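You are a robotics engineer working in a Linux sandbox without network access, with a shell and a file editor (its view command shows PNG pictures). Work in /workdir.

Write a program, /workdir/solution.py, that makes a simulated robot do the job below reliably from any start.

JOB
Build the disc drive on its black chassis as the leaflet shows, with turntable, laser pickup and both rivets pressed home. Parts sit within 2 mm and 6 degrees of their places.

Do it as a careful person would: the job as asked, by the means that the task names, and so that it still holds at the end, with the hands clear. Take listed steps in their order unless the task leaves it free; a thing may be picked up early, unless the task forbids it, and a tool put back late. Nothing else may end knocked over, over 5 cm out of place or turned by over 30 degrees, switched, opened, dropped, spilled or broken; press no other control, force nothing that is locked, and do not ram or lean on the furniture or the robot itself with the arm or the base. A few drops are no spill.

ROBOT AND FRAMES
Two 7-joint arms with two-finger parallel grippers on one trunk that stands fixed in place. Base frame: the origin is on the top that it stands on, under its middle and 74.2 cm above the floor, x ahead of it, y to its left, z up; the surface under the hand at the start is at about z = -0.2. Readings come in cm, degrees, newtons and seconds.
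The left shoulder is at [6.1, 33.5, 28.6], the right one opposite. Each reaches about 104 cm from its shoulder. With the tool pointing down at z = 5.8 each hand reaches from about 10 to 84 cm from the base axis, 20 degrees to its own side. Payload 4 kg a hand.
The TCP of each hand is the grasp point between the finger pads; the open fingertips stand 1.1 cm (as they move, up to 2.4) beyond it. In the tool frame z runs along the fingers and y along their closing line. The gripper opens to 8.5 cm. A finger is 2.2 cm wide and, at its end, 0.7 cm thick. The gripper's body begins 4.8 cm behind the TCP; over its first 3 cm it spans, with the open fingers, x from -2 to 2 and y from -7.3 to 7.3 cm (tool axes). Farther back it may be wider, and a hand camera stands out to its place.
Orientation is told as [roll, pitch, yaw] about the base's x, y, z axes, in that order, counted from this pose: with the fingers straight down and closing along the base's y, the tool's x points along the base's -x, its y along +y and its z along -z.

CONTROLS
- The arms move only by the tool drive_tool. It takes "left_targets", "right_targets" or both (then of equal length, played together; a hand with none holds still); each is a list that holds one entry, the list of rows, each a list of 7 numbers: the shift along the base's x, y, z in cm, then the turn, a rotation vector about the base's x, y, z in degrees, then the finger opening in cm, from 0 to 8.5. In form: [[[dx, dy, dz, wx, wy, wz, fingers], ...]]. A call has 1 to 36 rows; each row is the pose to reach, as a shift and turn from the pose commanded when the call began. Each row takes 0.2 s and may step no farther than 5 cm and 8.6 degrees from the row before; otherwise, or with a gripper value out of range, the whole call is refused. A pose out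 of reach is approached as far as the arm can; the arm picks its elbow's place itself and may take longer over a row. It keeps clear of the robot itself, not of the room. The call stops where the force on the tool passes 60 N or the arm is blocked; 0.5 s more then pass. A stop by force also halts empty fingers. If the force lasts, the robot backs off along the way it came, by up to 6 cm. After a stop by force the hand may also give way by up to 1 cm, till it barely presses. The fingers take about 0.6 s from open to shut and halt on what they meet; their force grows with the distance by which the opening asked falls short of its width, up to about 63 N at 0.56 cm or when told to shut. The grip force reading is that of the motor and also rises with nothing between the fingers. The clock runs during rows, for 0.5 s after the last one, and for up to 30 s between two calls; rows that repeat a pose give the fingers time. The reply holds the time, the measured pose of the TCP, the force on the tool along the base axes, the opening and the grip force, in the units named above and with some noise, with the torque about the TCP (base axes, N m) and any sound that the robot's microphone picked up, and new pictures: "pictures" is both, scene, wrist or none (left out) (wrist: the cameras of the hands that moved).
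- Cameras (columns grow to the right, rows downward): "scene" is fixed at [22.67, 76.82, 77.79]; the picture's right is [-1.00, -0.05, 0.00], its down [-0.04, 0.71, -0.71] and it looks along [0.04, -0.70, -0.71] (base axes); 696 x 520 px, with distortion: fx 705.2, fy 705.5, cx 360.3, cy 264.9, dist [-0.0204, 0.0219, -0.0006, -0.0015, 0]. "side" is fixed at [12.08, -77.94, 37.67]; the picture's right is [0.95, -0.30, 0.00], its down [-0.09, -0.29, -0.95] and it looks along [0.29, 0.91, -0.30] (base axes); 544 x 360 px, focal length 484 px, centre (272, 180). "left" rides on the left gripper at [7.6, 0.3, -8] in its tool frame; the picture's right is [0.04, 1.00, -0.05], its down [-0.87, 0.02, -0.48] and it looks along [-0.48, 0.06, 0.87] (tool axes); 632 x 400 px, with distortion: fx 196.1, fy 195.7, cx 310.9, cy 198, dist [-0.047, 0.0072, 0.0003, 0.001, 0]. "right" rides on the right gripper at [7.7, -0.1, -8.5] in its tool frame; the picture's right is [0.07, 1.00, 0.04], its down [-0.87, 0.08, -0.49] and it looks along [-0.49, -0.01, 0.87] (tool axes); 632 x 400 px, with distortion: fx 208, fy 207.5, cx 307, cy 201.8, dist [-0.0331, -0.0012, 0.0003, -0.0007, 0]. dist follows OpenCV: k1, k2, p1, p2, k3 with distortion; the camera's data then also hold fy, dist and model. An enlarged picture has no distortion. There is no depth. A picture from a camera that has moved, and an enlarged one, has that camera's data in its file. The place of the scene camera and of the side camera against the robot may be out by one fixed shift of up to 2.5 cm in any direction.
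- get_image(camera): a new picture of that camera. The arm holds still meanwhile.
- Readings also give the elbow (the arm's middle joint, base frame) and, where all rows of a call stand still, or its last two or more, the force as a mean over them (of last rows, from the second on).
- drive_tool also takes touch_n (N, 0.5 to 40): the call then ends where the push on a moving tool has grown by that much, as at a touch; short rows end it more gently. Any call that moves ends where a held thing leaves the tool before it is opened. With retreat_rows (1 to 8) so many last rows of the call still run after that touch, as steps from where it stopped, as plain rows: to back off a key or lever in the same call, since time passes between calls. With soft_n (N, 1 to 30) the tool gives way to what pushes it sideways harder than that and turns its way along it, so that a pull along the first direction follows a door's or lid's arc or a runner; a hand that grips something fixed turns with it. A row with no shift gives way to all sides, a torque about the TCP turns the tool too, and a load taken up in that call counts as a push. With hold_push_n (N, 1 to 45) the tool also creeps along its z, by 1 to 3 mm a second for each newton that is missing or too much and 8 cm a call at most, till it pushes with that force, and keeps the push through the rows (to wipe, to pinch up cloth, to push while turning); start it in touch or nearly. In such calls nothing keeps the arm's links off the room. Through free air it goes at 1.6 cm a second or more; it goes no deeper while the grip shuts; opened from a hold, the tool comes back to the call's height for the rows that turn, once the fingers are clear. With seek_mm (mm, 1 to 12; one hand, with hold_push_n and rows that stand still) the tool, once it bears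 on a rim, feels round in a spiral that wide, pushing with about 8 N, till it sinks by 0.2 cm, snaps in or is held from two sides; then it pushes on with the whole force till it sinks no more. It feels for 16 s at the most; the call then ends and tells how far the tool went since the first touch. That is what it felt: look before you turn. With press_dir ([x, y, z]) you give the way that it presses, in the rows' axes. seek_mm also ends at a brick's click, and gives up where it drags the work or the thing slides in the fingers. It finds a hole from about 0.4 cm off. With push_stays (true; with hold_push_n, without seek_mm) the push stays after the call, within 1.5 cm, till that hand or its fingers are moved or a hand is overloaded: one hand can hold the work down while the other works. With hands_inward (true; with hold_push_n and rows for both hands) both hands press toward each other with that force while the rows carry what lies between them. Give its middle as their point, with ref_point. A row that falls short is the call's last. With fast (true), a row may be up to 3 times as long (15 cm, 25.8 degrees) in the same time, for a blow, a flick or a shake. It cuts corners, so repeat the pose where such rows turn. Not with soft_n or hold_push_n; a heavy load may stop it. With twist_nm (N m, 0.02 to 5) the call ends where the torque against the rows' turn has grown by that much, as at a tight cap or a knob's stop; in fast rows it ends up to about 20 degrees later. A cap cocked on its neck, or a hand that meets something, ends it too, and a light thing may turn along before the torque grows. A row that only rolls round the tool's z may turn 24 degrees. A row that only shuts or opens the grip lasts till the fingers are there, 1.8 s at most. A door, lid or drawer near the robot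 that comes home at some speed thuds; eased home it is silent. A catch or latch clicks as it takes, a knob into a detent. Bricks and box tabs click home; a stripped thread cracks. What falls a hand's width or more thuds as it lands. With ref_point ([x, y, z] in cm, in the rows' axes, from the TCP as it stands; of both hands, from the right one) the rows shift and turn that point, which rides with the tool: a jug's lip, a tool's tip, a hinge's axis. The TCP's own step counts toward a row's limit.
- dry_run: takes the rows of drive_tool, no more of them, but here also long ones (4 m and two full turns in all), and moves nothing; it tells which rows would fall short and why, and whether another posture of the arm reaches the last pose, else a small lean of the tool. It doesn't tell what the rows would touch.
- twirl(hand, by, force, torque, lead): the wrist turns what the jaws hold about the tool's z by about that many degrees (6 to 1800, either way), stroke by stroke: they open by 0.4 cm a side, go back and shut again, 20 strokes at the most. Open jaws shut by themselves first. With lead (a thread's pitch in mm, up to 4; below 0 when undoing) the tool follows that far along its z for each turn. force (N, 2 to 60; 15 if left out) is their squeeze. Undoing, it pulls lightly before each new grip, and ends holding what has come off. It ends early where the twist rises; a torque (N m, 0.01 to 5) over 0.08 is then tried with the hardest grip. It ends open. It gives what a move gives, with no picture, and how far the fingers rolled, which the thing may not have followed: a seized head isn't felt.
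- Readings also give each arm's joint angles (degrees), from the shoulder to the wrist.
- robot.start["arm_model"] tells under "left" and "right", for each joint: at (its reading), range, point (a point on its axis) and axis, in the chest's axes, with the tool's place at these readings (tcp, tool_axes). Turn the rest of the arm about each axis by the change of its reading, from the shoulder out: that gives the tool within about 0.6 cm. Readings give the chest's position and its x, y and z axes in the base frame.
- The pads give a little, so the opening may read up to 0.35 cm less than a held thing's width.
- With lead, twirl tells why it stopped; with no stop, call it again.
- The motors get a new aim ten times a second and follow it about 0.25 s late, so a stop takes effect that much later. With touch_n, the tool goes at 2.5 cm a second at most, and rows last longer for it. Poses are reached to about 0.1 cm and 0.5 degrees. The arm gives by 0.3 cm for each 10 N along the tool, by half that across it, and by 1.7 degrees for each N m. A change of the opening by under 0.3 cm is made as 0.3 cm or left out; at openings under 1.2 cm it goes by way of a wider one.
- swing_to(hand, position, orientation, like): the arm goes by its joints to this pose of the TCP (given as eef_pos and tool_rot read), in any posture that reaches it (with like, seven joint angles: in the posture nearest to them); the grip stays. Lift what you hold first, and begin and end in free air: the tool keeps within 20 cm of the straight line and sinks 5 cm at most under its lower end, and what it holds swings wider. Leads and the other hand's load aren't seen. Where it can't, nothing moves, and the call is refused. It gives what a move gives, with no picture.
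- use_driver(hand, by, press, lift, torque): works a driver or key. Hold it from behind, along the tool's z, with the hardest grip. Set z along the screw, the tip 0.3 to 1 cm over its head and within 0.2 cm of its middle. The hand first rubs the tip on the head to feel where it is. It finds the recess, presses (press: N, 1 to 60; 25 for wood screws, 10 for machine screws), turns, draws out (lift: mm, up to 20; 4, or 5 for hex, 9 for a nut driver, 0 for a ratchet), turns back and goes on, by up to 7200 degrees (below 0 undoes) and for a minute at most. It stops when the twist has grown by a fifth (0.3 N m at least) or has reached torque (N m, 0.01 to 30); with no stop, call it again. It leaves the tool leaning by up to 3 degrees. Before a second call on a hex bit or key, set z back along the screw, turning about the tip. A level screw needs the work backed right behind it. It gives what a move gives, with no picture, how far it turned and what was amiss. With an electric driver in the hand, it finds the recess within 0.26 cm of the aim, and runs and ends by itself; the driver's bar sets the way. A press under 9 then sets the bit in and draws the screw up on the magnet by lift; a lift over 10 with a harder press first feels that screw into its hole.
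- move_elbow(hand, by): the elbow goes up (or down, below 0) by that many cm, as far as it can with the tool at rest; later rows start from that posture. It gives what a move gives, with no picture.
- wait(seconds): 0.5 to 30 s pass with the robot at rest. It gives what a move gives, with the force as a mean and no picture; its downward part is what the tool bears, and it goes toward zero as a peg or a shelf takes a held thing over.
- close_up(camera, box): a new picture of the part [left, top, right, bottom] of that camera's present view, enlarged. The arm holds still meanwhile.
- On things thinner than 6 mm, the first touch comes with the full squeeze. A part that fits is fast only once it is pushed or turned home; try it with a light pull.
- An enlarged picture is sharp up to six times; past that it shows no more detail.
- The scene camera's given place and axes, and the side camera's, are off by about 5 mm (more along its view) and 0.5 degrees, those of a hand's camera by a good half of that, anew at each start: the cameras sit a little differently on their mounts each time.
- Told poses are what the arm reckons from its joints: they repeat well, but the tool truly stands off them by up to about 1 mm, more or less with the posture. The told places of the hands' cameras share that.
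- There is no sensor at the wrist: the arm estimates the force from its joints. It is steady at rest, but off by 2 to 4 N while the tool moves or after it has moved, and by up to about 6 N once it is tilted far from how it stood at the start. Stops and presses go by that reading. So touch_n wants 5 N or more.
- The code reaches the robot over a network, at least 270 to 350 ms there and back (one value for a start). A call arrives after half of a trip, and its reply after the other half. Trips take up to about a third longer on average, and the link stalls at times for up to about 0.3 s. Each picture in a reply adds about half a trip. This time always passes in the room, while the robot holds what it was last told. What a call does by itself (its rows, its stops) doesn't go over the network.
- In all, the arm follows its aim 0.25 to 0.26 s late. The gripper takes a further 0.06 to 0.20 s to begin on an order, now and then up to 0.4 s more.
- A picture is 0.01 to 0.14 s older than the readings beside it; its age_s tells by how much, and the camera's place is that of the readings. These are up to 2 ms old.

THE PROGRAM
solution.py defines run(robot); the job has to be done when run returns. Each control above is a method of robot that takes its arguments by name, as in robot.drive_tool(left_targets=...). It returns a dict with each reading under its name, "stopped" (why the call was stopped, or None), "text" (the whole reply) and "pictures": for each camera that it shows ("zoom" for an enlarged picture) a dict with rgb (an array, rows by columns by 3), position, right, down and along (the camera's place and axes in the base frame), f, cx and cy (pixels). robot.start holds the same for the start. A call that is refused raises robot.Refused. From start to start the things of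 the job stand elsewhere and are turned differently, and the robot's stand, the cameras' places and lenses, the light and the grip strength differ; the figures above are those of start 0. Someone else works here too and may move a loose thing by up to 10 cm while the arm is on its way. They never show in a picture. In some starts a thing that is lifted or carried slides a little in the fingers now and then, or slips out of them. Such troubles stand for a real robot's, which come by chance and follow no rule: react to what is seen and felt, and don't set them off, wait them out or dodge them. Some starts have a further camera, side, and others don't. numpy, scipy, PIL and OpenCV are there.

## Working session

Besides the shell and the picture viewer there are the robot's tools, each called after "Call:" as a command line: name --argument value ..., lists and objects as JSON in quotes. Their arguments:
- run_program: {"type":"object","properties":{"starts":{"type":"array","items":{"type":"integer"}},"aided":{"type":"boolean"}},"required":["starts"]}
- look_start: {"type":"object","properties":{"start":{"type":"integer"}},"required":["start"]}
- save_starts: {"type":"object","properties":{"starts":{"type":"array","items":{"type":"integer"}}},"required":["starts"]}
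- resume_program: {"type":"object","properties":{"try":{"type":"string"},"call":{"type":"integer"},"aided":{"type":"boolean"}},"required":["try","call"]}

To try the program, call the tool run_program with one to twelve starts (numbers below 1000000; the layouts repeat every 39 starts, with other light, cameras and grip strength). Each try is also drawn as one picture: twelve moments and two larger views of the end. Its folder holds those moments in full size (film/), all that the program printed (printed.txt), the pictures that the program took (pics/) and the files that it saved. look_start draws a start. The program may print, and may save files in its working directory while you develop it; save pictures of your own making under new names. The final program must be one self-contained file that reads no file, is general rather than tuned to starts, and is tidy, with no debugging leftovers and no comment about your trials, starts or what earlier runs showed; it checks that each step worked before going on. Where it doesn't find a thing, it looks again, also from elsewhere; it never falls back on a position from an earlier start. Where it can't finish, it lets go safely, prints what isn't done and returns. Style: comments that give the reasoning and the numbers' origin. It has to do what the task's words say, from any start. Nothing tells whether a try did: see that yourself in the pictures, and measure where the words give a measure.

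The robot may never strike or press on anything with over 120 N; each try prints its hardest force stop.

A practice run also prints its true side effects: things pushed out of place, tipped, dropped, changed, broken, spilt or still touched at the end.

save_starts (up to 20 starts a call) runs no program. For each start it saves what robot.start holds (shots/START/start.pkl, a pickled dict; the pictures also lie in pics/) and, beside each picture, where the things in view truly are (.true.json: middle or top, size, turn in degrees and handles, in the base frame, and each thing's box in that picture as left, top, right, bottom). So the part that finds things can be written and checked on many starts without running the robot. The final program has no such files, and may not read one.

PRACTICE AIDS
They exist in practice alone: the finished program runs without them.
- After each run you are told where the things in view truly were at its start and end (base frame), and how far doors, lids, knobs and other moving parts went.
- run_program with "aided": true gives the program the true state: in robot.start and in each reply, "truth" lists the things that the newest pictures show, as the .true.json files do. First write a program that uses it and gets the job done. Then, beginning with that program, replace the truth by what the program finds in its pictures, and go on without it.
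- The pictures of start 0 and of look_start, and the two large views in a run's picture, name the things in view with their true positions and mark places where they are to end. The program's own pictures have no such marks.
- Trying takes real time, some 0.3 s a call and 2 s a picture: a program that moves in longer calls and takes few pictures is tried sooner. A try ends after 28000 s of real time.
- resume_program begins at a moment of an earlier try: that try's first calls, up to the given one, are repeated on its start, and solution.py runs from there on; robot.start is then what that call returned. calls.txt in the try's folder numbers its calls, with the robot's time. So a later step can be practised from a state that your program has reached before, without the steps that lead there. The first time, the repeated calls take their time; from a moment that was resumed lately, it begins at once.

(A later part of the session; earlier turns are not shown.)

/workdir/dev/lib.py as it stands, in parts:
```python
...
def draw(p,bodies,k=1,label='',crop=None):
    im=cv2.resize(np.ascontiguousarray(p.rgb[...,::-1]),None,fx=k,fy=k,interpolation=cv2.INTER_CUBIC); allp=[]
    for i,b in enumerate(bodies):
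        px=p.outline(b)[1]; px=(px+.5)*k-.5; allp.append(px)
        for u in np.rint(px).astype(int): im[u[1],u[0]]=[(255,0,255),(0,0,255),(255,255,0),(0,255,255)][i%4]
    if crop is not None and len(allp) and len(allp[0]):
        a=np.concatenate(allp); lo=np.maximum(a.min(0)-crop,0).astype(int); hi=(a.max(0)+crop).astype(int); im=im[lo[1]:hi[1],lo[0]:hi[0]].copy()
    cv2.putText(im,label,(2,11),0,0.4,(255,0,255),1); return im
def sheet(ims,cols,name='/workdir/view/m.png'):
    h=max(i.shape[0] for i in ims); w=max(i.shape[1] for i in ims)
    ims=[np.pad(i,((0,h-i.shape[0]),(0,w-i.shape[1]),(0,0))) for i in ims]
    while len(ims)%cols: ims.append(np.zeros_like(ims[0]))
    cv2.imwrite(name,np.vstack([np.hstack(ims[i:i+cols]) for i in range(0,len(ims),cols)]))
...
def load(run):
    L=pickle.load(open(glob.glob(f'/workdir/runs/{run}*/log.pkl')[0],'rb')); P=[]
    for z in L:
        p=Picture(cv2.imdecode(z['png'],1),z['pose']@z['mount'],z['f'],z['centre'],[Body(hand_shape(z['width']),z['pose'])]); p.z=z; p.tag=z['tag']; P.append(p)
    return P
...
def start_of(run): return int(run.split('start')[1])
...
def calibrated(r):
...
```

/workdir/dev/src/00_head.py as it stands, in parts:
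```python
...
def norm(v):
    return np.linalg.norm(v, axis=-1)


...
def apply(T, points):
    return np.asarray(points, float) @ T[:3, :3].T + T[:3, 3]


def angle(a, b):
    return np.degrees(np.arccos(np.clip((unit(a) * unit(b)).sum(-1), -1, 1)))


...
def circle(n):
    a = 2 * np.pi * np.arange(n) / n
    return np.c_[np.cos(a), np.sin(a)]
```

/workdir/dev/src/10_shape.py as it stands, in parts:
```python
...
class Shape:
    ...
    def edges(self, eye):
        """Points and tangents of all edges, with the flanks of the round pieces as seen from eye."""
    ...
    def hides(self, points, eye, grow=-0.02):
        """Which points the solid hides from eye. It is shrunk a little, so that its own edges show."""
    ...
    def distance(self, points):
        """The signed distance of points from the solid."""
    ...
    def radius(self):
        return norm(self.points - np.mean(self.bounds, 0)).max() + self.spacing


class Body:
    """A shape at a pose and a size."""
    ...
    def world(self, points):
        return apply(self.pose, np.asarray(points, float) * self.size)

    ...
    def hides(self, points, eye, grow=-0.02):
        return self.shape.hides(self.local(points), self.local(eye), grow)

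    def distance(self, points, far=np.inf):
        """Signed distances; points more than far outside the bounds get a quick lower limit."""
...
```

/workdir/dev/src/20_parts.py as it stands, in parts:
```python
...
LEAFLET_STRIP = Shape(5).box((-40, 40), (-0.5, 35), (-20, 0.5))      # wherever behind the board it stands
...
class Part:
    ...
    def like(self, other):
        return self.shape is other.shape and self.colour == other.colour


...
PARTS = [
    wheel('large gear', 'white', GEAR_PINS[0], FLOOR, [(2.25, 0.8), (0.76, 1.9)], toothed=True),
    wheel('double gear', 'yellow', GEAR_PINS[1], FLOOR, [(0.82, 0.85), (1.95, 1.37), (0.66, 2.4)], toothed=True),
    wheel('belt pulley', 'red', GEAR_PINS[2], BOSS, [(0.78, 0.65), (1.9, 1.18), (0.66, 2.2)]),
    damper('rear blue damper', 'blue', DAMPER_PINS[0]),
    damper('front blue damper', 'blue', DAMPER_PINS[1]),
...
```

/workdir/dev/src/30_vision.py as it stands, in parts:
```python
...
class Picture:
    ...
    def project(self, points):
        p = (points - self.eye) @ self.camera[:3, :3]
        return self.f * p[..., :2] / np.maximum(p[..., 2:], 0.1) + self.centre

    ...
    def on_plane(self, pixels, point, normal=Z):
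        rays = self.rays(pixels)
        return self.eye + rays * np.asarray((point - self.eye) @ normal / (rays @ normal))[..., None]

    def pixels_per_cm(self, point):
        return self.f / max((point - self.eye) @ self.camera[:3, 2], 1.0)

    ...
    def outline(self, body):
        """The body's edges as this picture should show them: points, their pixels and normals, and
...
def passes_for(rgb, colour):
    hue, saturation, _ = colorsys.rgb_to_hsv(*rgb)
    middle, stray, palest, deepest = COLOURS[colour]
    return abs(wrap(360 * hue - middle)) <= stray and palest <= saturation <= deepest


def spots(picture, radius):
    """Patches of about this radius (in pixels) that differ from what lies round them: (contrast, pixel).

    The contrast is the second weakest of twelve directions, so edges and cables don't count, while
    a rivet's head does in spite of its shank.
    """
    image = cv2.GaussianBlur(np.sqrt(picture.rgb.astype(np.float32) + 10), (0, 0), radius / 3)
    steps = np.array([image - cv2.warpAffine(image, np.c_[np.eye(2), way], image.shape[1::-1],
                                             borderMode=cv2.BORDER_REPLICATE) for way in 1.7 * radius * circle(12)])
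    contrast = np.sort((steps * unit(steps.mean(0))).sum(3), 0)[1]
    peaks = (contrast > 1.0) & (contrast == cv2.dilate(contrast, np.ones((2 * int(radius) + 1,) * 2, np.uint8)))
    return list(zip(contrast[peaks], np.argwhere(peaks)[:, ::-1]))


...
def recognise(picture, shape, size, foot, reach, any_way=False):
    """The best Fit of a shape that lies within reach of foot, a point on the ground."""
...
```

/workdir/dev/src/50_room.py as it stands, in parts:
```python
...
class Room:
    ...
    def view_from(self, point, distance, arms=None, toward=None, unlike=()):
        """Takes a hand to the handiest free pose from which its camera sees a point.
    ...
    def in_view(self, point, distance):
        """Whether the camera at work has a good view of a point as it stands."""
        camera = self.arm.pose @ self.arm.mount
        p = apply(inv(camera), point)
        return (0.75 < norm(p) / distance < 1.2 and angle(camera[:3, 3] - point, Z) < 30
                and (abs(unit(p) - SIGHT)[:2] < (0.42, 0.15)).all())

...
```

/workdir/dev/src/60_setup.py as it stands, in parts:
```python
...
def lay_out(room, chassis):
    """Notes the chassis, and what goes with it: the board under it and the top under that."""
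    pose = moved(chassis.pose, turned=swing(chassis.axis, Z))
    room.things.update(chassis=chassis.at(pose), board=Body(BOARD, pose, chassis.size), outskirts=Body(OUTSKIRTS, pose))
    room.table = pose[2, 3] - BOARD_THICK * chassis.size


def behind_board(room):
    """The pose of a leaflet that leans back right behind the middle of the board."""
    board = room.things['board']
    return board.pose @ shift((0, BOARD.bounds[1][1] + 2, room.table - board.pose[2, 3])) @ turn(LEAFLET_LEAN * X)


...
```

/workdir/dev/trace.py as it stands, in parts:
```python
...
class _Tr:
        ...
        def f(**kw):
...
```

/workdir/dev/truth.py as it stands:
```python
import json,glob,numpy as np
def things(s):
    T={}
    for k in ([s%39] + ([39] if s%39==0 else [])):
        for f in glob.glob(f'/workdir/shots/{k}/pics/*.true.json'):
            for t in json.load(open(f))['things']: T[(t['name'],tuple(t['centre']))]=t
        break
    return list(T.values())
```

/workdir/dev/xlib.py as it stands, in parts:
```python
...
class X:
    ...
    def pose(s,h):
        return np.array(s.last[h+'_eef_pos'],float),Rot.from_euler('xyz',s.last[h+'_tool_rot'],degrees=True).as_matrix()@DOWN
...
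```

```bash
cd /workdir && cat dev/src/60_setup.py dev/src/70_survey.py dev/trace.py dev/lib.py
```

```text
# ------------------------------------------------------------------------------------------------
# Setting up: the chassis, the cameras' mounts and the leaflet
# ------------------------------------------------------------------------------------------------

def find_chassis(room):
    """Looks over the top ahead of the robot, then to its sides. One picture can't tell size from
    distance, so for now the chassis is taken to lie on a board on a top at z = -0.3."""
    for y in (-8, 25, -40, 5):
        point = np.array([33, y, BOARD_THICK - 0.3])
        room.view_from(point, 52)
        picture = room.see(point, 26)
        view = picture.facing(point, 40, 3.5, Z)
        _, body = max((slide(view, Body(CHASSIS, shift(point) @ turn(yaw * Z), size), 28)
                       for yaw in range(0, 180, 4) for size in np.arange(0.88, 1.13, 0.03)), key=lambda entry: entry[0])
        found = best_of(locate(picture, body.at(body.pose @ turn(yaw * Z)), 1.5, 7) for yaw in (0, 180))
        if found.match > 0.4 and found.score > 100:
            return found.body.scaled((picture.eye[2] - point[2]) / (picture.eye[2] - found.body.pose[2, 3]), picture.eye)
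    raise Trouble('the chassis is nowhere to be seen')


def sight_pads(arm):
    """Where the middle of the shut pads' pale sides is in the camera's own frame."""
    arm.fingers(0)
    for _ in range(3):
        picture = arm.look(apply(arm.pose, np.mean(PLATES.bounds, 0)), 2.4)
        picture.blockers = []
        plates = Body(PLATES, arm.pose)
        normal = arm.pose[:3, 0]
        _, plates = slide(picture.facing(plates.middle, 3.8, 25, normal), plates, 1.5, normal)
        found = fit([picture], plates, (0.5, 0.5, 0.5, 0.3, 0.3, 0.3), 0.15)
        if found.match > 0.4:
            return apply(inv(picture.camera), found.body.middle)
        arm.straight(moved(arm.pose, turned=-20 * np.sign(arm.joints[6]) * arm.roll_sense * Z))    # other light
    raise Trouble("the %s camera doesn't show the fingers" % arm.side)


def nudged(pose, x):
    return pose @ shift(x[:3]) @ turn(x[3:6])


def calibrate(room, arm, pads):
    """Finds how a camera really sits on its hand, along with the chassis's pose and size.

    They are right when views of the chassis from three sides agree and the pads show where they are.
    The black chassis also serves as a grey card for the camera's colour cast.
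    """
    chassis, views, greys, eyes = room.things['chassis'], [], [], []
    while len(views) < 3:
        if len(eyes) == 6:
            raise Trouble("the %s camera doesn't show the chassis clearly" % arm.side)
        room.view_from(chassis.middle, 24, [arm], unlike=eyes)
        picture = room.see(chassis.middle, 9, 'chassis')
        eyes.append(picture.eye)
        found = locate(picture, chassis, 1.5, 11)
        if found.match > 0.45:
            views.append((arm.pose, found.body.at(inv(picture.camera) @ found.body.pose)))
            greys.append(unit(picture.colour(picture.project(found.body.world(np.c_[3 * circle(40) + (3, 0), [FLOOR] * 40])))))

    def misfit(x):
        mount = nudged(arm.told_mount, x[7:])
        seen = [change(nudged(chassis.pose, x), tool @ mount @ body.scaled(x[6] / body.size, 0).pose) for tool, body in views]
        return np.r_[np.ravel(np.divide(seen, (0.03, 0.03, 0.03, 0.1, 0.1, 0.06))),      # how far views scatter
                     (apply(mount, pads) - np.mean(PLATES.bounds, 0)) / 0.03,
                     turn_of(nudged(chassis.pose, x) @ turn(-heading(chassis.pose[:3, 0]) * Z))[:2] / 0.1,    # it lies level
                     x[7:] / 0.35]                                                       # a mount's told error

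    x = least_squares(misfit, np.r_[np.zeros(6), chassis.size, np.zeros(6)], loss='soft_l1', f_scale=2).x
    arm.mount = nudged(arm.told_mount, x[7:])
    arm.gains = np.mean(greys, 0).max() / np.mean(greys, 0)
    lay_out(room, Body(CHASSIS, nudged(chassis.pose, x), x[6]))


def lay_out(room, chassis):
    """Notes the chassis, and what goes with it: the board under it and the top under that."""
    pose = moved(chassis.pose, turned=swing(chassis.axis, Z))
    room.things.update(chassis=chassis.at(pose), board=Body(BOARD, pose, chassis.size), outskirts=Body(OUTSKIRTS, pose))
    room.table = pose[2, 3] - BOARD_THICK * chassis.size


def behind_board(room):
    """The pose of a leaflet that leans back right behind the middle of the board."""
    board = room.things['board']
    return board.pose @ shift((0, BOARD.bounds[1][1] + 2, room.table - board.pose[2, 3])) @ turn(LEAFLET_LEAN * X)


def find_leaflet(room):
    """The leaflet topples at a touch. Unless it is found, the whole strip behind the board stays barred."""
    guess = Body(LEAFLET, behind_board(room))
    for distance, steepness in (45, 0.6), (38, 1.2), (48, 2):
        try:
            room.view_from(guess.middle, distance, toward=-unit(guess.axis + steepness * Z))
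        except Trouble:
            continue
        picture = room.see(guess.middle, 28)
        view = picture.facing(guess.middle, 42, 3.5, guess.axis)
        _, body = max((slide(view, Body(LEAFLET, moved(guess.pose, turned=yaw * Z), size), 18, guess.axis)
                       for yaw in range(-6, 7, 2) for size in np.arange(0.88, 1.13, 0.015)), key=lambda entry: entry[0])
        found = fit([picture], body, (2, 2, 2, 0.3, 0.3, 2), 0.6)
        if found.rim > 0.45 and found.score > 30:
            body = found.body.scaled((picture.eye[2] - room.table) / (picture.eye[2] - found.body.pose[2, 3]), picture.eye)
            room.things['leaflet'] = Body(LEAFLET_BULK, body.pose, body.size)
            return


def set_up(room):
    pads = {}
    for arm in reversed(room.arms):
        arm.limber_up()
        pads[arm] = sight_pads(arm)
        arm.opening = WIDEST
    room.arm = room.arms[1]
    room.park()
    room.arm = room.arms[0]
    lay_out(room, find_chassis(room))
    room.things['leaflet'] = Body(LEAFLET_STRIP, behind_board(room))
    for arm in sorted(room.arms, key=lambda arm: arm is not room.arm):
        calibrate(room, arm, pads[arm])
    find_leaflet(room)


# ------------------------------------------------------------------------------------------------
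# Finding the parts
# ------------------------------------------------------------------------------------------------

# Middles of the pictures that cover the board and its surroundings, in the chassis's frame.
TILES = [(-27, 8), (-9, 8), (-9, -13), (-27, -13), (9, -13), (27, -13), (27, 8), (9, 8)]
MORE_TILES = [(x, y) for x in (-36, -18, 0, 18, 36) for y in (12, -3, -20)]


def convincing(found, part, picture):
    """Whether a Fit shows this part: most of its outline is there, in the right colour.

    The silhouette of a ball round the part sets the scale for the score: true parts reach 0.4 of
    its length or more, chance patterns about half of that.
    """
    body = found.body
    step = max(body.shape.spacing, 1.5 / picture.pixels_per_cm(body.middle))
    if found.rim < 0.45 or found.score < 0.25 * 2 * np.pi * min(body.radius, 12 * 1.0) / step:
        return False
    _, pixels, _, outer = picture.outline(body)
    middle = picture.project(body.middle)
    inside, outside = (picture.colour(middle + k * (pixels[outer] - middle)) for k in (0.75, 1.3))
    return passes_for(inside, part.colour) and (part.colour != 'white' or inside.sum() > 1.1 * outside.sum())


class Survey:
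    """Keeps track of where the loose parts lie."""

    def __init__(self, room):
        self.room = room
        self.loose = list(PARTS)
        self.size = room.things['chassis'].size

    def ground(self, points, without=None):
        """The first of these points that lies in a known thing, with its name; else the last, with None."""
        hits = [(np.argmax(inside), name) for name, body in self.room.things.items()
                if name is not without and (inside := body.distance(points, 0.1) < 0).any()]
        index, name = min(hits, key=lambda hit: hit[0], default=(-1, None))
        return points[index], name

    def behind(self, picture, pixel, without=None):
        heights = self.room.table + np.arange(10, -0.01, -0.1)
        return self.ground(picture.on_plane(pixel, np.outer(heights, Z)), without)

    def note(self, part, body):
        """Gives a body to the first missing part of its kind, or else to one that may have been moved there."""
        things = self.room.things
        kin = [other for other in self.loose if other.like(part)]
        things[min(kin, key=lambda other: norm(things[other].middle - body.middle) if other in things else 0)] = body

    def free(self, body):
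        """Whether no known thing is in the body's place already."""
        points = body.middle + 0.7 * (body.world(body.shape.points[::5]) - body.middle)
        return all((other.distance(points, 0.1) < 0).mean() < 0.25
                   for name, other in self.room.things.items() if name != 'board')

    def scan(self, point, radius, any_way=False):
        """Looks for the missing parts within radius of a point. With any_way they may also have fallen:
        on any face, and onto the assembly."""
        room = self.room
        picture = room.see(point, radius + 1.5)
        per_cm = picture.pixels_per_cm(point)

        def look_for(parts, foot, reach):
            kinds = [part for i, part in enumerate(parts) if not any(part.like(other) for other in parts[:i])]
            fits = {part: recognise(picture, part.shape, self.size, foot, reach, any_way) for part in kinds}
            good = [part for part in kinds if convincing(fits[part], part, picture) and self.free(fits[part].body)]
            if good:
                part = max(good, key=lambda part: fits[part].score)
                room.things[part] = fits[part].body
                picture.blockers.append(fits[part].body)

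        for part in self.missing():
            if part.shape.radius > 4:
                look_for([part], point, radius)
        for _, pixel in sorted(spots(picture, 0.6 * per_cm) + spots(picture, 1.5 * per_cm), key=lambda spot: -spot[0]):
            foot, name = self.behind(picture, pixel)
            beside = any(body.hides(foot[None], picture.eye, 0.3) for body in picture.blockers)
            if norm(foot - point) > radius or name in ('leaflet', 'stands', *self.loose) or beside and not any_way:
                continue
            colour = picture.colour(pixel + 0.45 * per_cm * circle(16))
            look_for([part for part in self.missing() if part.shape.radius < 4
                      and (part.colour == 'grey' or passes_for(colour, part.colour))], foot, 1.2)

    def missing(self):
        return [part for part in self.loose if part not in self.room.things]


# ---- dev tracing (not part of the final program) ----
import pickle as _pickle, time as _time
_LOG=[]; _TXT=open('log.txt','w'); _T0=_time.time()
def dbg(*a):
    print(*[np.round(x,2).tolist() if isinstance(x,(np.ndarray,float,np.floating)) else x for x in a],file=_TXT,flush=True)
class _Tr:
    def __init__(s,r): s.r=r; s.start=r.start; s.Refused=r.Refused; s.n=0; s.clock=0
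    def __getattr__(s,k):
        def f(**kw):
            try: r=getattr(s.r,k)(**kw)
            except s.Refused as e: dbg('   REFUSED',k,e); raise
            s.n+=1
            if k in('close_up','get_image'): return r
            if k=='dry_run': dbg('  #%d dry'%s.n,r['text'][:300]); return r
            h=kw.get('hand') or ('left' if 'left_targets' in kw else 'right'); rows=kw.get(h+'_targets',[[[]]])[0]; s.clock=r['clock']
            ex={a:b for a,b in r.items() if not a.startswith(('left','right','chest','text','clock','pictures','truth','stopped','stops so'))}
            dbg('  #%d %.0f/%.0fs'%(s.n,r['clock'],_time.time()-_T0),h[0],k[:5],len(rows),{a:b for a,b in kw.items() if 'targets' not in a and a!='hand'} or '',r[h+'_eef_pos'],r[h+'_tool_rot'],'F',r[h+'_force'],'w',r[h+'_width'],r[h+'_gripper_force'],'q',[int(v) for v in r[h+'_joint angles']],(r['stopped'] or '')[:160],ex or '')
            return r
        return f
_look=Arm.look
def _look2(self,point,radius,*a,**k):
    p=_look(self,point,radius,*a,**k)
    if p is not None:
        p.index=len(_LOG)
        _LOG.append(dict(n=self.robot.n,side=self.side,pose=self.pose,told=self.told_mount,mount=self.mount,f=p.f,centre=p.centre,png=cv2.imencode('.png',p.rgb)[1],width=self.width,point=np.array(point),tag=_TAG[0]))
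    return p
_TAG=['']
Arm.look=_look2
_run=run
def run(robot):
    try: _run(_Tr(robot))
    finally: _pickle.dump(_LOG,open('log.pkl','wb'))
# dev loader: everything from src + helpers
import glob,pickle,sys,os,time,json
for _f in sorted(glob.glob('/workdir/dev/src/*.py')): exec(compile(open(_f).read(),_f,'exec'))
np.set_printoptions(precision=2,suppress=True,linewidth=170)
sys.path.insert(0,'/workdir/dev')
from truth import things
def cam_of(z):
    T=np.eye(4); U,_,V=np.linalg.svd(np.c_[z['right'],z['down'],z['along']]); T[:3,:3]=U@V; T[:3,3]=z['position']; return T
def pic_of(z): return Picture(z['rgb'],cam_of(z),z['f'],(z['cx']-0.5,z['cy']-0.5))
def draw(p,bodies,k=1,label='',crop=None):
    im=cv2.resize(np.ascontiguousarray(p.rgb[...,::-1]),None,fx=k,fy=k,interpolation=cv2.INTER_CUBIC); allp=[]
    for i,b in enumerate(bodies):
        px=p.outline(b)[1]; px=(px+.5)*k-.5; allp.append(px)
        for u in np.rint(px).astype(int): im[u[1],u[0]]=[(255,0,255),(0,0,255),(255,255,0),(0,255,255)][i%4]
    if crop is not None and len(allp) and len(allp[0]):
        a=np.concatenate(allp); lo=np.maximum(a.min(0)-crop,0).astype(int); hi=(a.max(0)+crop).astype(int); im=im[lo[1]:hi[1],lo[0]:hi[0]].copy()
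    cv2.putText(im,label,(2,11),0,0.4,(255,0,255),1); return im
def sheet(ims,cols,name='/workdir/view/m.png'):
    h=max(i.shape[0] for i in ims); w=max(i.shape[1] for i in ims)
    ims=[np.pad(i,((0,h-i.shape[0]),(0,w-i.shape[1]),(0,0))) for i in ims]
    while len(ims)%cols: ims.append(np.zeros_like(ims[0]))
    cv2.imwrite(name,np.vstack([np.hstack(ims[i:i+cols]) for i in range(0,len(ims),cols)]))
def tri(ps,us):
    A=np.zeros((3,3));b=np.zeros(3)
    for p,u in zip(ps,us):
        d=unit(p.rays(u)); M=np.eye(3)-np.outer(d,d); A+=M; b+=M@p.eye
    return np.linalg.solve(A,b)
if os.path.exists('/workdir/view/m.png'): os.remove('/workdir/view/m.png')
def load(run):
    L=pickle.load(open(glob.glob(f'/workdir/runs/{run}*/log.pkl')[0],'rb')); P=[]
    for z in L:
        p=Picture(cv2.imdecode(z['png'],1),z['pose']@z['mount'],z['f'],z['centre'],[Body(hand_shape(z['width']),z['pose'])]); p.z=z; p.tag=z['tag']; P.append(p)
    return P
RUNS=sorted(os.path.basename(os.path.dirname(f)) for f in glob.glob('/workdir/runs/00[89]*/log.pkl'))
def start_of(run): return int(run.split('start')[1])
def true_chassis(s):
    t=[t for t in things(s) if t['name']=='drive chassis'][0]
    return Body(CHASSIS,shift([*t['centre'][:2],t['foot_top_z'][0]])@turn(t['yaw']*Z),t['size'][0]/22.4)
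def calibrated(r):
    c=pickle.load(open('/workdir/dev/cal.pkl','rb'))[r]; P=load(r); ch=Body(CHASSIS,c['pose'],c['size'])
    for p in P: p.camera=p.z['pose']@c[p.z['side']]
    W={}
    for p in P:
        if p.tag=='cal':
            u=p.project(ch.world([(x,y,1.1) for x in range(1,7) for y in range(-2,3)])).astype(int); c=np.median(p.rgb[u[:,1],u[:,0]],0); W.setdefault(p.z['side'],[]).append(c/c.mean())
    for p in P: w=np.mean(W[p.z['side']],0); p.rgb=np.clip(p.rgb*w.max()/w,0,255).astype(np.uint8)
    return P,ch
```

```bash
cd /workdir && cat dev/det.py dev/x2.py dev/truth.py; python3 -c "
import sys; sys.path.insert(0,'dev')
from truth import things
for t in things(0): print(t)
" | cut -c1-260; ls runs | tail -20
```

```text
exec(open('dev/lib.py').read())
CAL=pickle.load(open('dev/cal.pkl','rb'))
K=[('motor frame','grey'),('clamp bridge','grey'),('large gear','white'),('double gear','yellow'),('belt pulley','red'),('disc clamper','green'),('rubber damper','blue'),('rubber damper','orange'),('push rivet','white'),('disc turntable','grey'),('laser pickup','grey')]
R={}
for r in list(CAL)[int(sys.argv[1])::2]:
    P,ch=calibrated(r); s=ch.size; board=Body(BOARD,ch.pose,s); C=[]; t0=time.time(); ns=0
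    tiles=[p for p in P if p.tag=='tile']; known=[ch]; S=[]
    for n,col in K[:2]:
        c=[(n,col,recognise(p,SHAPES[n],s,np.r_[p.z['point'][:2],ch.pose[2,3]],14),p) for p in tiles]; C+=c; known.append(max(c,key=lambda e:e[2].score)[2].body)
    print('%.0fs'%(time.time()-t0),end=' ')
    for p in tiles:
        c=ch.pose[:3,3]; pc=p.pixels_per_cm(p.z['point'])
        for k in(.6,1.5):
            for st,u in spots(p,k*pc):
                f=p.on_plane(u,c); l=ch.local(f)*s
                if abs(l[0])>38 or not -25<l[1]<17: continue
                if norm(f-p.z['point'])>min(norm(f-q.z['point']) for q in tiles)+2: continue
                if any(b.shape.hides(b.local(f[None]),b.local(p.eye),.3)[0] for b in known): continue
                ns+=1
                if board.distance(f[None])[0]>.1: f=p.on_plane(u,c-.9*Z)
                for n,col in K[2:]:
                    if col=='grey' or colour_fits(p,u+min(.45*SHAPES[n].radius,.3 if 'riv' in n else 9)*pc*circle(12),col): C.append((n,col,recognise(p,SHAPES[n],s,f,1.0),p))
    T=[t for t in things(start_of(r)) if t['name'] in SHAPES]
    o=[]
    for n,col,f,p in C:
        t=min(T,key=lambda t:norm(f.body.middle[:2]-t['centre'][:2])); d=norm(f.body.middle[:2]-t['centre'][:2])
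        full=len(p.outline(f.body)[0])/(~f.body.shape.hides(f.body.shape.edges(f.body.local(p.eye))[0],f.body.local(p.eye))).sum()
        o.append(dict(n=n,col=col,m=f.score,rim=f.rim,match=f.match,pose=f.body.pose,mid=f.body.middle,t=t,d=d,full=full,loc=ch.local(f.body.middle)))
    R[r]=o; print(r,ns,len(C),'%.0fs'%(time.time()-t0),flush=True)
pickle.dump(R,open(f'/tmp/det{sys.argv[1]}.pkl','wb'))
TAB= {(42.1, -16.7): [33.7, 4.3, -84.0, 1.0758928571428572], (37.4, -27.5): [33.9, -9.1, -94.0, 0.9464285714285715], (41.6, -38.9): [35.8, -17.4, -92.0, 0.9910714285714286], (34.5, -14.7): [29.4, 3.6, -92.0, 1.0], (42.3, -19.3): [32.5, -0.3, -88.0, 0.9375000000000001], (35.0, -24.7): [30.5, -3.1, -94.0, 0.9508928571428572], (43.8, -36.8): [35.3, -15.5, -91.0, 0.9955357142857144], (41.4, -17.5): [36.2, 2.3, -96.0, 1.0535714285714286], (46.1, -19.8): [35.7, -1.7, -85.0, 1.0401785714285716], (44.5, -19.6): [35.9, -1.3, -85.0, 1.0089285714285716], (45.5, -39.1): [37.2, -14.7, -87.0, 0.9910714285714286], (41.3, -12.0): [34.3, 6.3, -87.0, 1.0089285714285716], (47.0, -21.0): [35.8, -3.3, -84.0, 0.9821428571428572], (38.8, -27.4): [31.799999999999997, -7.399999999999999, -90, 1], (36.7, -25.7): [31.6, -4.9, -97.0, 1.0401785714285716], (45.9, -20.6): [35.8, -0.5, -84.0, 1.0714285714285714], (42.1, -20.6): [33.3, 0.2, -87.0, 1.0401785714285716], (39.7, -30.4): [33.7, -10.2, -93.0, 1.049107142857143], (44.4, -19.6): [36.2, -1.9, -84.0, 0.986607142857143], (41.4, -32.1): [34.4, -12.100000000000001, -90, 1], (41.1, -17.4): [34.8, 3.8, -91.0, 1.0044642857142858], (42.6, -22.3): [35.9, -2.7, -84.0, 1.0803571428571428], (41.6, -27.0): [35.8, -7.1, -93.0, 1.0312500000000002], (34.5, -40.0): [30.0, -16.9, -96.0, 0.9464285714285715], (39.8, -27.0): [33.4, -4.0, -95.0, 0.9241071428571429], (37.6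, -20.4): [31.1, 3.3, -92.0, 1.0625], (40.9, -42.9): [35.8, -17.5, -93.0, 0.9642857142857144], (42.8, -18.7): [35.4, -1.3, -84.0, 0.9419642857142858], (45.9, -20.9): [36.3, -1.5, -90.0, 1.0357142857142858], (40.8, -35.1): [35.8, -15.5, -90.0, 1.0044642857142858], (42.8, -13.5): [34.5, 3.6, -84.0, 0.9598214285714286], (42.2, -33.9): [35.1, -14.7, -92.0, 1.0267857142857144], (43.8, -46.6): [37.2, -26.4, -83.0, 0.96875], (41.3, -34.1): [35.6, -14.2, -89.0, 0.9285714285714287], (45.0, -42.6): [36.2, -24.9, -84.0, 0.9821428571428572], (39.8, -21.9): [34.9, -5.0, -92.0, 0.9642857142857144], (35.4, -34.8): [31.4, -13.4, -96.0, 1.017857142857143], (42.9, -32.5): [36.6, -12.2, -88.0, 1.0803571428571428], (44.1, -24.0): [36.9, -5.1, -97.0, 0.9732142857142858]}

def run(robot):
    room=Room(robot); r,l=room.arms
    f=[t for t in robot.start['truth'] if t['name']=='motor frame'][0]
    x,y,yaw,s=TAB[min(TAB,key=lambda k:norm(np.subtract(k,f['centre'][:2])))]
    _pickle.dump(robot.start['truth'],open('truth.pkl','wb'))
    C=shift([x,y,.4])@turn(yaw*Z); ch=Body(CHASSIS,C,s)
    def go(a,pose): room.follow(a,[a.coordinates(a.pose),a.coordinates(pose)]); a.raise_elbow()
    def look(a,p,rad,tag): _TAG[0]=tag; a.look(np.array(p,float),rad)
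    def vp(p,d,arms,yaw):
        V=room.viewpoints(p,d,arms); return sorted(V,key=lambda v:abs(wrap(heading(-v[1][:3,0])-yaw))+2*angle(v[1][:3,2],-Z)+.1*v[0].effort(v[1]))
    for a in (l,r):
        a.straight(moved(a.pose,(min(0,38-a.pose[0,3]),0,HIGH-a.pose[2,3])))
        look(a,apply(a.pose,(1,0,-.3)),3.6,'pads'); a.fingers(0); look(a,apply(a.pose,(1,0,.5)),2,'pads'); a.opening=8.5
    go(l,l.park)
    p=np.array([33,-8,0.]); room.go_to_one(vp(p,52,[r],180)); look(r,p,24,'overview')
    room.table=-.5; room.things['chassis']=ch
    room.things['leaflet']=Body(Shape(5).box((-28,38),(0,36),(-20,0)),C@shift((0,15.5,-.9))@turn(62*X))
    p=apply(C,(5,24,11)); room.go_to_one(room.viewpoints(p,45,[r],C[:3,:3]@unit(np.array([0,1,-1.])))); look(r,p,24,'leaflet')
    for a in (r,l):
        sg=1 if a is r else -1
        for d,yw,off in ((24,-sg*60,0),(24,180,0),(24,sg*90,0),(44,180,0)):
            room.go_to_one(vp(ch.world((0,0,2)),d,[a],yw)); look(a,ch.world((0,0,2)),8.5,'cal')
        for X_,Y_ in (((0,7),(25,7),(25,-14),(0,-14)) if a is r else ((-25,-14),(-25,7))):
            p=apply(C,(X_,Y_,0)); V=vp(p,47,[a],180) or vp(p,40,[a],180); room.go_to_one(V); look(a,p,12.7,'tile')
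import json,glob,numpy as np
def things(s):
    T={}
    for k in ([s%39] + ([39] if s%39==0 else [])):
        for f in glob.glob(f'/workdir/shots/{k}/pics/*.true.json'):
            for t in json.load(open(f))['things']: T[(t['name'],tuple(t['centre']))]=t
        break
    return list(T.values())
{'name': 'rubber damper', 'centre': [20.7, 20.9, 1.5], 'size': [1.7, 1.7, 1.5], 'yaw': 179.0, 'tilt': 0, 'foot_top_z': [0.7, 2.3]}
{'name': 'rubber damper', 'centre': [25.7, 31.8, 1.5], 'size': [1.7, 1.7, 1.5], 'yaw': -30.0, 'tilt': 0, 'foot_top_z': [0.7, 2.3], 'box': [170, -9, 189, 8]}
{'name': 'rubber damper', 'centre': [18.3, 30.4, 1.5], 'size': [1.7, 1.7, 1.5], 'yaw': 94.0, 'tilt': 0, 'foot_top_z': [0.7, 2.3]}
{'name': 'rubber damper', 'centre': [27.1, 28.9, 1.5], 'size': [1.7, 1.7, 1.5], 'yaw': -1.0, 'tilt': 0, 'foot_top_z': [0.7, 2.3], 'box': [152, -1, 172, 19]}
{'name': 'motor frame', 'centre': [42.1, -16.7, 1.7], 'size': [12.0, 6.1, 1.9], 'yaw': 55.0, 'tilt': 0, 'foot_top_z': [0.7, 2.7]}
{'name': 'large gear', 'centre': [41.5, 33.5, 1.8], 'size': [5.0, 5.0, 2.0], 'yaw': -75.0, 'tilt': 0, 'foot_top_z': [0.7, 2.8], 'box': [195, 96, 227, 128]}
{'name': 'double gear', 'centre': [46.0, -2.2, 2.0], 'size': [4.3, 4.3, 2.6], 'yaw': -60.0, 'tilt': 0, 'foot_top_z': [0.7, 3.3], 'box': [6, 123, 41, 150]}
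{'name': 'belt pulley', 'centre': [30.7, -13.2, 1.9], 'size': [4.1, 4.1, 2.4], 'yaw': -170.0, 'tilt': 0, 'foot_top_z': [0.7, 3.1]}
{'name': 'clamp bridge', 'centre': [24.0, -14.7, 1.3], 'size': [4.7, 13.3, 1.2], 'yaw': -172.0, 'tilt': 0, 'foot_top_z': [0.7, 1.9]}
{'name': 'disc clamper', 'centre': [31.2, 27.2, 1.8], 'size': [3.7, 3.7, 2.1], 'yaw': 114.0, 'tilt': 0, 'foot_top_z': [0.7, 2.9], 'box': [144, 27, 171, 57]}
{'name': 'laser pickup', 'centre': [22.2, 2.5, 1.5], 'size': [2.6, 3.2, 1.5], 'yaw': -2.0, 'tilt': 0, 'foot_top_z': [0.7, 2.3]}
{'name': 'disc turntable', 'centre': [25.8, -26.9, 1.4], 'size': [3.0, 3.0, 1.4], 'yaw': -98.0, 'tilt': 0, 'foot_top_z': [0.7, 2.1]}
{'name': 'push rivet', 'centre': [22.9, 27.0, 1.4], 'size': [1.4, 1.4, 2.5], 'yaw': 33.0, 'tilt': 90, 'foot_top_z': [0.6, 2.3]}
{'name': 'push rivet', 'centre': [16.3, 5.1, 1.4], 'size': [1.4, 1.4, 2.5], 'yaw': -78.0, 'tilt': 90, 'foot_top_z': [0.6, 2.3]}
{'name': 'drive chassis', 'centre': [33.7, 4.3, 4.0], 'size': [24.1, 15.7, 6.4], 'yaw': -84.0, 'tilt': 0, 'foot_top_z': [0.7, 7.2], 'box': [-17, -7, 122, 117]}
{'name': 'teal job board', 'centre': [32.7, 4.1, 1.2], 'size': [62.3, 31.8, 2.8], 'yaw': -84.0, 'tilt': 0, 'foot_top_z': [-0.2, 2.6], 'box': [-17, -11, 238, 157]}
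003_start2
004_start3
005_start2
006_start3
007_start3
008_start1
008_start8
009_start39
009_start46
009_start48
009_start50
009_start51
009_start55
009_start57
009_start59
009_start61
009_start69
009_start71
009_start73
```

View /workdir/start0/pics/000_scene.png

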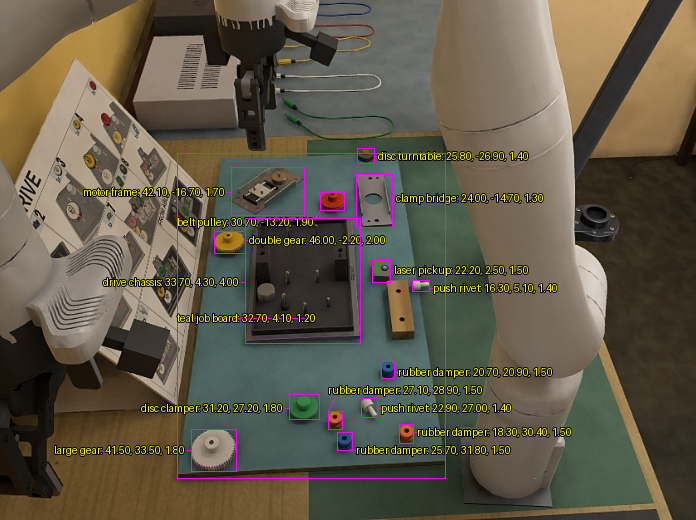

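```bash
cd /workdir && cat > dev/src/70_survey.py <<'EOF'


# ------------------------------------------------------------------------------------------------
# Finding the parts
# ------------------------------------------------------------------------------------------------

# Middles of the pictures that cover the board and its surroundings, in the chassis's frame.
TILES = [(-27, 8), (-27, -13), (-9, -13), (-9, 8), (9, 8), (9, -13), (27, -13), (27, 8)]
MORE_TILES = [(x, y) for x in (-36, -18, 0, 18, 36) for y in (12, -3, -20)]


def convincing(found, part, picture):
    """Whether a Fit shows this part: enough of its outline is there, round the right colour.
    Grey tells little, so a grey part has to show more edges."""
    if found.rim < 0.42 or found.score < (45 * np.sqrt(part.shape.radius) if part.colour == 'grey' else 12):
        return False
    _, pixels, _, outer = picture.outline(found.body)
    middle = picture.project(found.body.middle)
    inside, outside = (picture.colour(middle + k * (pixels[outer] - middle)) for k in (0.75, 1.3))
    return passes_for(inside, part.colour) and (part.colour != 'white' or inside.sum() > 1.1 * outside.sum())


class Survey:
    """Keeps track of where the loose parts lie."""

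    def __init__(self, room):
        self.room = room
        self.loose = list(PARTS)
        self.size = room.things['chassis'].size

    def missing(self):
        return [part for part in self.loose if part not in self.room.things]

    def behind(self, picture, pixel):
        """Where a pixel's ray first meets a known thing, and that thing's name; None for the top."""
        points = picture.on_plane(pixel, np.outer(self.room.table + np.arange(10, -0.01, -0.1), Z))
        hits = [(np.argmax(inside), name) for name, body in self.room.things.items()
                if (inside := body.distance(points, 0.1) < 0.05).any()]
        index, name = min(hits, key=lambda hit: hit[0], default=(-1, None))
        return points[index], name

    def free(self, body):
        """Whether no known thing is in the body's place already."""
        points = body.middle + 0.7 * (body.world(body.shape.points[::5]) - body.middle)
        return all((other.distance(points, 0.1) < 0).mean() < 0.25
                   for name, other in self.room.things.items() if name != 'board')

    def scan(self, point, radius, any_way=False):
        """Looks for the missing parts within radius of a point. With any_way they may also have fallen:
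        on any face, and onto the assembly."""
        picture = self.room.see(point, radius + 1.5)
        per_cm = picture.pixels_per_cm(point)
        finds = []

        def look_for(parts, foot, reach):
            for i, part in enumerate(parts):
                if not any(part.like(other) for other in parts[:i]):
                    found = recognise(picture, part.shape, self.size, foot, reach, any_way)
                    if convincing(found, part, picture):
                        finds.append((found, part))

        look_for([part for part in self.missing() if part.shape.radius > 4], point, radius)
        for pixel in spots(picture, 0.6 * per_cm) + spots(picture, 1.5 * per_cm):
            foot, name = self.behind(picture, pixel)
            beside = any(body.hides(foot[None], picture.eye, 0.3) for body in picture.blockers)
            if norm(foot - point) > radius or name in ('leaflet', 'stands', *self.loose) or beside and not any_way:
                continue
            colour = picture.colour(pixel + 0.45 * per_cm * circle(16))
            look_for([part for part in self.missing() if part.shape.radius < 4
                      and (part.colour == 'grey' or passes_for(colour, part.colour))], foot, 1.2)
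        # A hub can pass for a small part, so the fit that explains more takes a place first.
        for found, kind in sorted(finds, key=lambda find: -find[0].score):
            part = next((part for part in self.missing() if part.like(kind)), None)
            if part and self.free(found.body):
                self.room.things[part] = found.body

    def sweep(self, points, radius, any_way=False, wanted=PARTS):
        """Scans round one point after another till none of the wanted parts is missing."""
        for point in points:
            if not set(wanted) & set(self.missing()):
                return
            try:
                if not self.room.in_view(point, 3.2 * radius):
                    self.room.view_from(point, 3.2 * radius)
            except Trouble:
                continue
            self.scan(point, radius, any_way)

    def on_board(self, tiles):
        return [apply(self.room.things['board'].pose, (x, y, 0)) for x, y in tiles]

    def take_stock(self):
        """Finds all loose parts afresh."""
        for part in self.loose:
            self.room.things.pop(part, None)
        way = 1 if self.room.arm.side == 'left' else -1
        self.sweep(self.on_board(TILES[::way]), 14)
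        self.sweep(self.on_board(MORE_TILES[::-way]), 12, any_way=True)
EOF
sed -i 's/    return list(zip(contrast\[peaks\], np.argwhere(peaks)\[:, ::-1\]))/    return list(np.argwhere(peaks)[:, ::-1])/; s/that differ from what lies round them: (contrast, pixel)\./that differ from what lies round them./' dev/src/30_vision.py
cat > dev/det.py <<'EOF'
exec(open('dev/lib.py').read())
CAL=pickle.load(open('dev/cal.pkl','rb'))
def kind(p): return {'damper':'rubber damper','rivet':'push rivet','turntable':'disc turntable'}.get(p.name.split()[-1],p.name)
class R: pass
_c=convincing; SC={}
def convincing(f,part,p): SC[id(f.body)]=f; return _c(f,part,p)
for r in list(CAL)[int(sys.argv[1])::2]:
    P,ch=calibrated(r); room=R(); room.things={}; lay_out(room,ch); room.things['leaflet']=Body(LEAFLET_STRIP,behind_board(room))
    S=Survey(room); t0=time.time()
    for p in [p for p in P if p.tag=='tile']:
        p.blockers+=[b for n,b in room.things.items() if n=='chassis' or n in PARTS]
        room.see=lambda *a:p; S.scan(np.r_[p.z['point'][:2],ch.pose[2,3]],17)
    T=things(start_of(r)); o=[]
    for part in PARTS:
        if part not in room.things: o.append('MISSING '+part.name); continue
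        b=room.things[part]; c=[t for t in T if t['name']==kind(part)]
        if not c: continue
        t=min(c,key=lambda t:norm(b.middle-t['centre'])); d=b.middle-t['centre']; f=SC[id(b)]; dt=angle(b.axis,Z)-t['tilt']
        if norm(d)>.35 or abs(dt)>12: o.append(f'{part.name} d{d} tilt {angle(b.axis,Z):.0f}/{t["tilt"]} s{f.score:.0f} r{f.rim:.2f}')
    print(r,'%.0fs'%(time.time()-t0),[int(SC[id(room.things[p])].score) for p in PARTS if p in room.things],*o,sep='\n   ' if o else ' ',flush=True)
EOF
export OMP_NUM_THREADS=1; (python3 dev/det.py 0 > /tmp/d0 2>&1 & python3 dev/det.py 1 > /tmp/d1 2>&1; wait); cat /tmp/d0 /tmp/d1
```

```text
Traceback (most recent call last):
  File "/workdir/dev/det.py", line 12, in <module>
    room.see=lambda *a:p; S.scan(np.r_[p.z['point'][:2],ch.pose[2,3]],17)
                          ~~~~~~^^^^^^^^^^^^^^^^^^^^^^^^^^^^^^^^^^^^^^^^^
  File "/workdir/dev/src/70_survey.py", line 62, in scan
    look_for([part for part in self.missing() if part.shape.radius > 4], point, radius)
    ~~~~~~~~^^^^^^^^^^^^^^^^^^^^^^^^^^^^^^^^^^^^^^^^^^^^^^^^^^^^^^^^^^^^^^^^^^^^^^^^^^^
  File "/workdir/dev/src/70_survey.py", line 58, in look_for
    found = recognise(picture, part.shape, self.size, foot, reach, any_way)
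  File "/workdir/dev/src/30_vision.py", line 249, in recognise
    for attitude in attitudes(shape, any_way):
                    ~~~~~~~~~^^^^^^^^^^^^^^^^
  File "/workdir/dev/src/30_vision.py", line 235, in attitudes
    faces = [0 * X, 180 * X] + [90 * X, -90 * X, 90 * Y, -90 * Y] * small
                               ~~~~~~~~~~~~~~~~~~~~~~~~~~~~~~~~~~~^~~~~~~
TypeError: can't multiply sequence by non-int of type 'numpy.bool'
Traceback (most recent call last):
  File "/workdir/dev/det.py", line 12, in <module>
    room.see=lambda *a:p; S.scan(np.r_[p.z['point'][:2],ch.pose[2,3]],17)
                          ~~~~~~^^^^^^^^^^^^^^^^^^^^^^^^^^^^^^^^^^^^^^^^^
  File "/workdir/dev/src/70_survey.py", line 62, in scan
    look_for([part for part in self.missing() if part.shape.radius > 4], point, radius)
    ~~~~~~~~^^^^^^^^^^^^^^^^^^^^^^^^^^^^^^^^^^^^^^^^^^^^^^^^^^^^^^^^^^^^^^^^^^^^^^^^^^^
  File "/workdir/dev/src/70_survey.py", line 58, in look_for
    found = recognise(picture, part.shape, self.size, foot, reach, any_way)
  File "/workdir/dev/src/30_vision.py", line 249, in recognise
    for attitude in attitudes(shape, any_way):
                    ~~~~~~~~~^^^^^^^^^^^^^^^^
  File "/workdir/dev/src/30_vision.py", line 235, in attitudes
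    faces = [0 * X, 180 * X] + [90 * X, -90 * X, 90 * Y, -90 * Y] * small
                               ~~~~~~~~~~~~~~~~~~~~~~~~~~~~~~~~~~~^~~~~~~
TypeError: can't multiply sequence by non-int of type 'numpy.bool'
```

```bash
cd /workdir && sed -i 's/        return norm(self.points - np.mean(self.bounds, 0)).max() + self.spacing/        return float(norm(self.points - np.mean(self.bounds, 0)).max() + self.spacing)/' dev/src/10_shape.py
export OMP_NUM_THREADS=1; (python3 dev/det.py 0 > /tmp/d0 2>&1 & python3 dev/det.py 1 > /tmp/d1 2>&1; wait); cat /tmp/d0 /tmp/d1
```

```text
008_start1
   26s
   [49, 21, 153, 47, 58, 66, 56, 311, 106, 178, 302, 54, 18, 29]
   large gear d[0.24 0.08 1.6 ] tilt 1/0 s50 r0.52
   double gear d[-0.14  0.17  0.46] tilt 9/0 s21 r0.46
   front orange damper d[-0.22  0.09 -0.62] tilt 10/0 s57 r0.90
   rear rivet d[11.57 -7.72  1.35] tilt 21/90 s19 r0.72
   front rivet d[ 0.31 -0.15  0.43] tilt 118/90 s30 r0.79
009_start39
   29s
   [27, 114, 72, 60, 83, 78, 359, 154, 194, 335, 81, 29, 15]
   large gear d[ 0.19 -0.25  1.76] tilt 2/0 s28 r0.45
   MISSING double gear
   turntable d[-0.13 -0.12 -0.72] tilt 6/0 s155 r0.94
   rear rivet d[-0.34  0.01 -0.89] tilt 106/90 s29 r0.69
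009_start50
   30s
   [139, 60, 30, 68, 47, 348, 118, 191, 249, 39, 24, 35]
   MISSING large gear
   MISSING double gear
   rear orange damper d[-0.17  0.32 -0.76] tilt 1/0 s69 r0.90
   laser pickup d[-0.16 -0.02 -0.63] tilt 4/0 s192 r0.90
   rear rivet d[ 0.13 -0.15  0.52] tilt 134/90 s25 r0.75
   front rivet d[0.08 0.08 0.62] tilt 117/90 s36 r0.83
009_start57
   31s
   [20, 175, 40, 66, 79, 75, 328, 87, 156, 223, 79, 38, 62]
   large gear d[-0.08 -0.06  1.2 ] tilt 9/12 s21 r0.42
   MISSING double gear
   rear blue damper d[-0.13  0.02  0.48] tilt 26/0 s41 r0.85
   disc clamper d[-0.38  0.37 -0.73] tilt 1/0 s79 r0.81
   rear rivet d[ 0.16 -0.12  0.57] tilt 127/90 s39 r0.82
009_start69
   32s
   [31, 160, 48, 25, 57, 481, 125, 141, 302, 115, 39, 33]
   large gear d[ 0.04 -0.21  1.18] tilt 9/12 s32 r0.45
   MISSING double gear
   MISSING front blue damper
   rear orange damper d[ 18.13 -22.09   0.47] tilt 23/0 s26 r0.46
008_start8
   31s
   [14, 162, 43, 40, 74, 69, 422, 90, 186, 298, 81, 45, 44]
   large gear d[-0.1  -0.56  1.36] tilt 4/0 s14 r0.46
   MISSING double gear
   rear blue damper d[ 0.06 -0.3   0.46] tilt 15/0 s44 r0.61
   front blue damper d[0.13 0.15 0.26] tilt 21/0 s40 r0.68
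   rear orange damper d[ 0.03 -0.01  0.42] tilt 1/0 s74 r0.97
   front rivet d[ 0.3  -0.12  1.22] tilt 87/90 s45 r0.81
009_start48
   34s
   [47, 166, 35, 23, 59, 56, 374, 115, 95, 279, 59, 32, 44]
   MISSING large gear
   double gear d[0.29 0.07 1.11] tilt 5/0 s48 r0.54
   belt pulley d[ 0.22 -0.07  0.61] tilt 1/0 s166 r0.94
   rear blue damper d[-0.01  0.1   0.9 ] tilt 21/0 s35 r0.82
   front blue damper d[0.29 0.01 0.82] tilt 16/0 s23 r0.51
   rear orange damper d[0.08 0.07 0.85] tilt 6/0 s59 r0.90
   front orange damper d[-0.04  0.09  0.94] tilt 19/0 s56 r0.92
   motor frame d[ 0.09 -0.07  0.62] tilt 1/0 s374 r0.69
   turntable d[-0.01  0.05  0.52] tilt 2/0 s115 r0.72
   clamp bridge d[ 0.12 -0.08  0.62] tilt 2/0 s279 r0.74
   rear rivet d[ 0.08 -0.06  0.63] tilt 96/90 s33 r0.78
   front rivet d[0.07 0.03 0.47] tilt 101/90 s45 r0.84
009_start51
   23s
   [17, 151, 41, 42, 66, 55, 445, 117, 167, 321, 81, 49, 41]
   large gear d[-11.55 -53.52   0.96] tilt 55/0 s17 r0.71
   MISSING double gear
   front orange damper d[-0.05 -0.07  0.65] tilt 17/0 s55 r0.91
   motor frame d[-0.08 -0.1   0.34] tilt 0/0 s446 r0.86
   laser pickup d[-0.06 -0.07  0.42] tilt 4/0 s168 r0.89
   clamp bridge d[-0.03 -0.05  0.59] tilt 1/0 s321 r0.93
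   rear rivet d[ 0.05 -0.08  0.38] tilt 95/90 s49 r0.83
   front rivet d[ 0.13 -0.15  1.32] tilt 94/90 s42 r0.79
009_start59
   21s
   [145, 38, 54, 64, 63, 345, 88, 145, 313, 108, 46, 29]
   MISSING large gear
   MISSING double gear
   front orange damper d[-0.01  0.01  0.53] tilt 8/0 s63 r0.93
   front rivet d[ 0.11 -0.26  0.91] tilt 103/90 s29 r0.72
```

```bash
cd /workdir && cat > dev/t.py <<'EOF'
exec(open('dev/lib.py').read())
CAL=pickle.load(open('dev/cal.pkl','rb')); ims=[]
for r in list(CAL)[:8]:
    P,ch=calibrated(r); T=things(start_of(r))
    tc=[t for t in T if t['name']=='drive chassis']
    print(r,ch.pose[:3,3],tc[0]['foot_top_z'] if tc else None, [t['foot_top_z'] for t in pickle.load(open(f'runs/{r}/truth.pkl','rb')) if t['name']=='motor frame'],[t['foot_top_z'] for t in T if t['name']=='motor frame'])
    for part in PARTS[:2]:
        for t in [t for t in T if t['name']==part.name]:
            foot=np.r_[t['centre'][:2],t['foot_top_z'][0]]
            p=min([p for p in P if p.tag=='tile'],key=lambda p:norm(p.z['point']-foot))
            f=recognise(p,part.shape,ch.size,foot,1.2)
            ims.append(draw(p,[f.body],2,'%.0f %.2f'%(f.score,f.rim),12))
sheet(ims,6)
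EOF
python3 dev/t.py
```

```text
008_start1 [33.93 -9.1  -0.11] [-0.1, 5.6] [[-0.1, 1.6]] [[-0.1, 1.6]]
008_start8 [35.74 -1.74  0.64] [0.4, 6.7] [[0.4, 2.3]] [[0.4, 2.3]]
009_start39 [33.74  4.25  1.03] [0.7, 7.2] [[0.7, 2.7]] [[0.7, 2.7]]
009_start48 [35.96 -1.27  1.21] [0.6, 6.6] [[0.6, 2.4]] [[0.6, 2.4]]
009_start50 [34.32  6.29  0.32] [0.2, 6.2] [[0.2, 2.0]] [[0.2, 2.0]]
009_start51 [35.81 -3.35  0.38] [0.0, 5.9] [[0.0, 1.8]] [[0.0, 1.8]]
009_start57 [36.16 -1.87  0.77] [0.5, 6.5] [[0.5, 2.3]] [[0.5, 2.3]]
009_start59 [34.78  3.84  0.11] [-0.1, 6.0] [[-0.1, 1.7]] [[-0.1, 1.7]]
```

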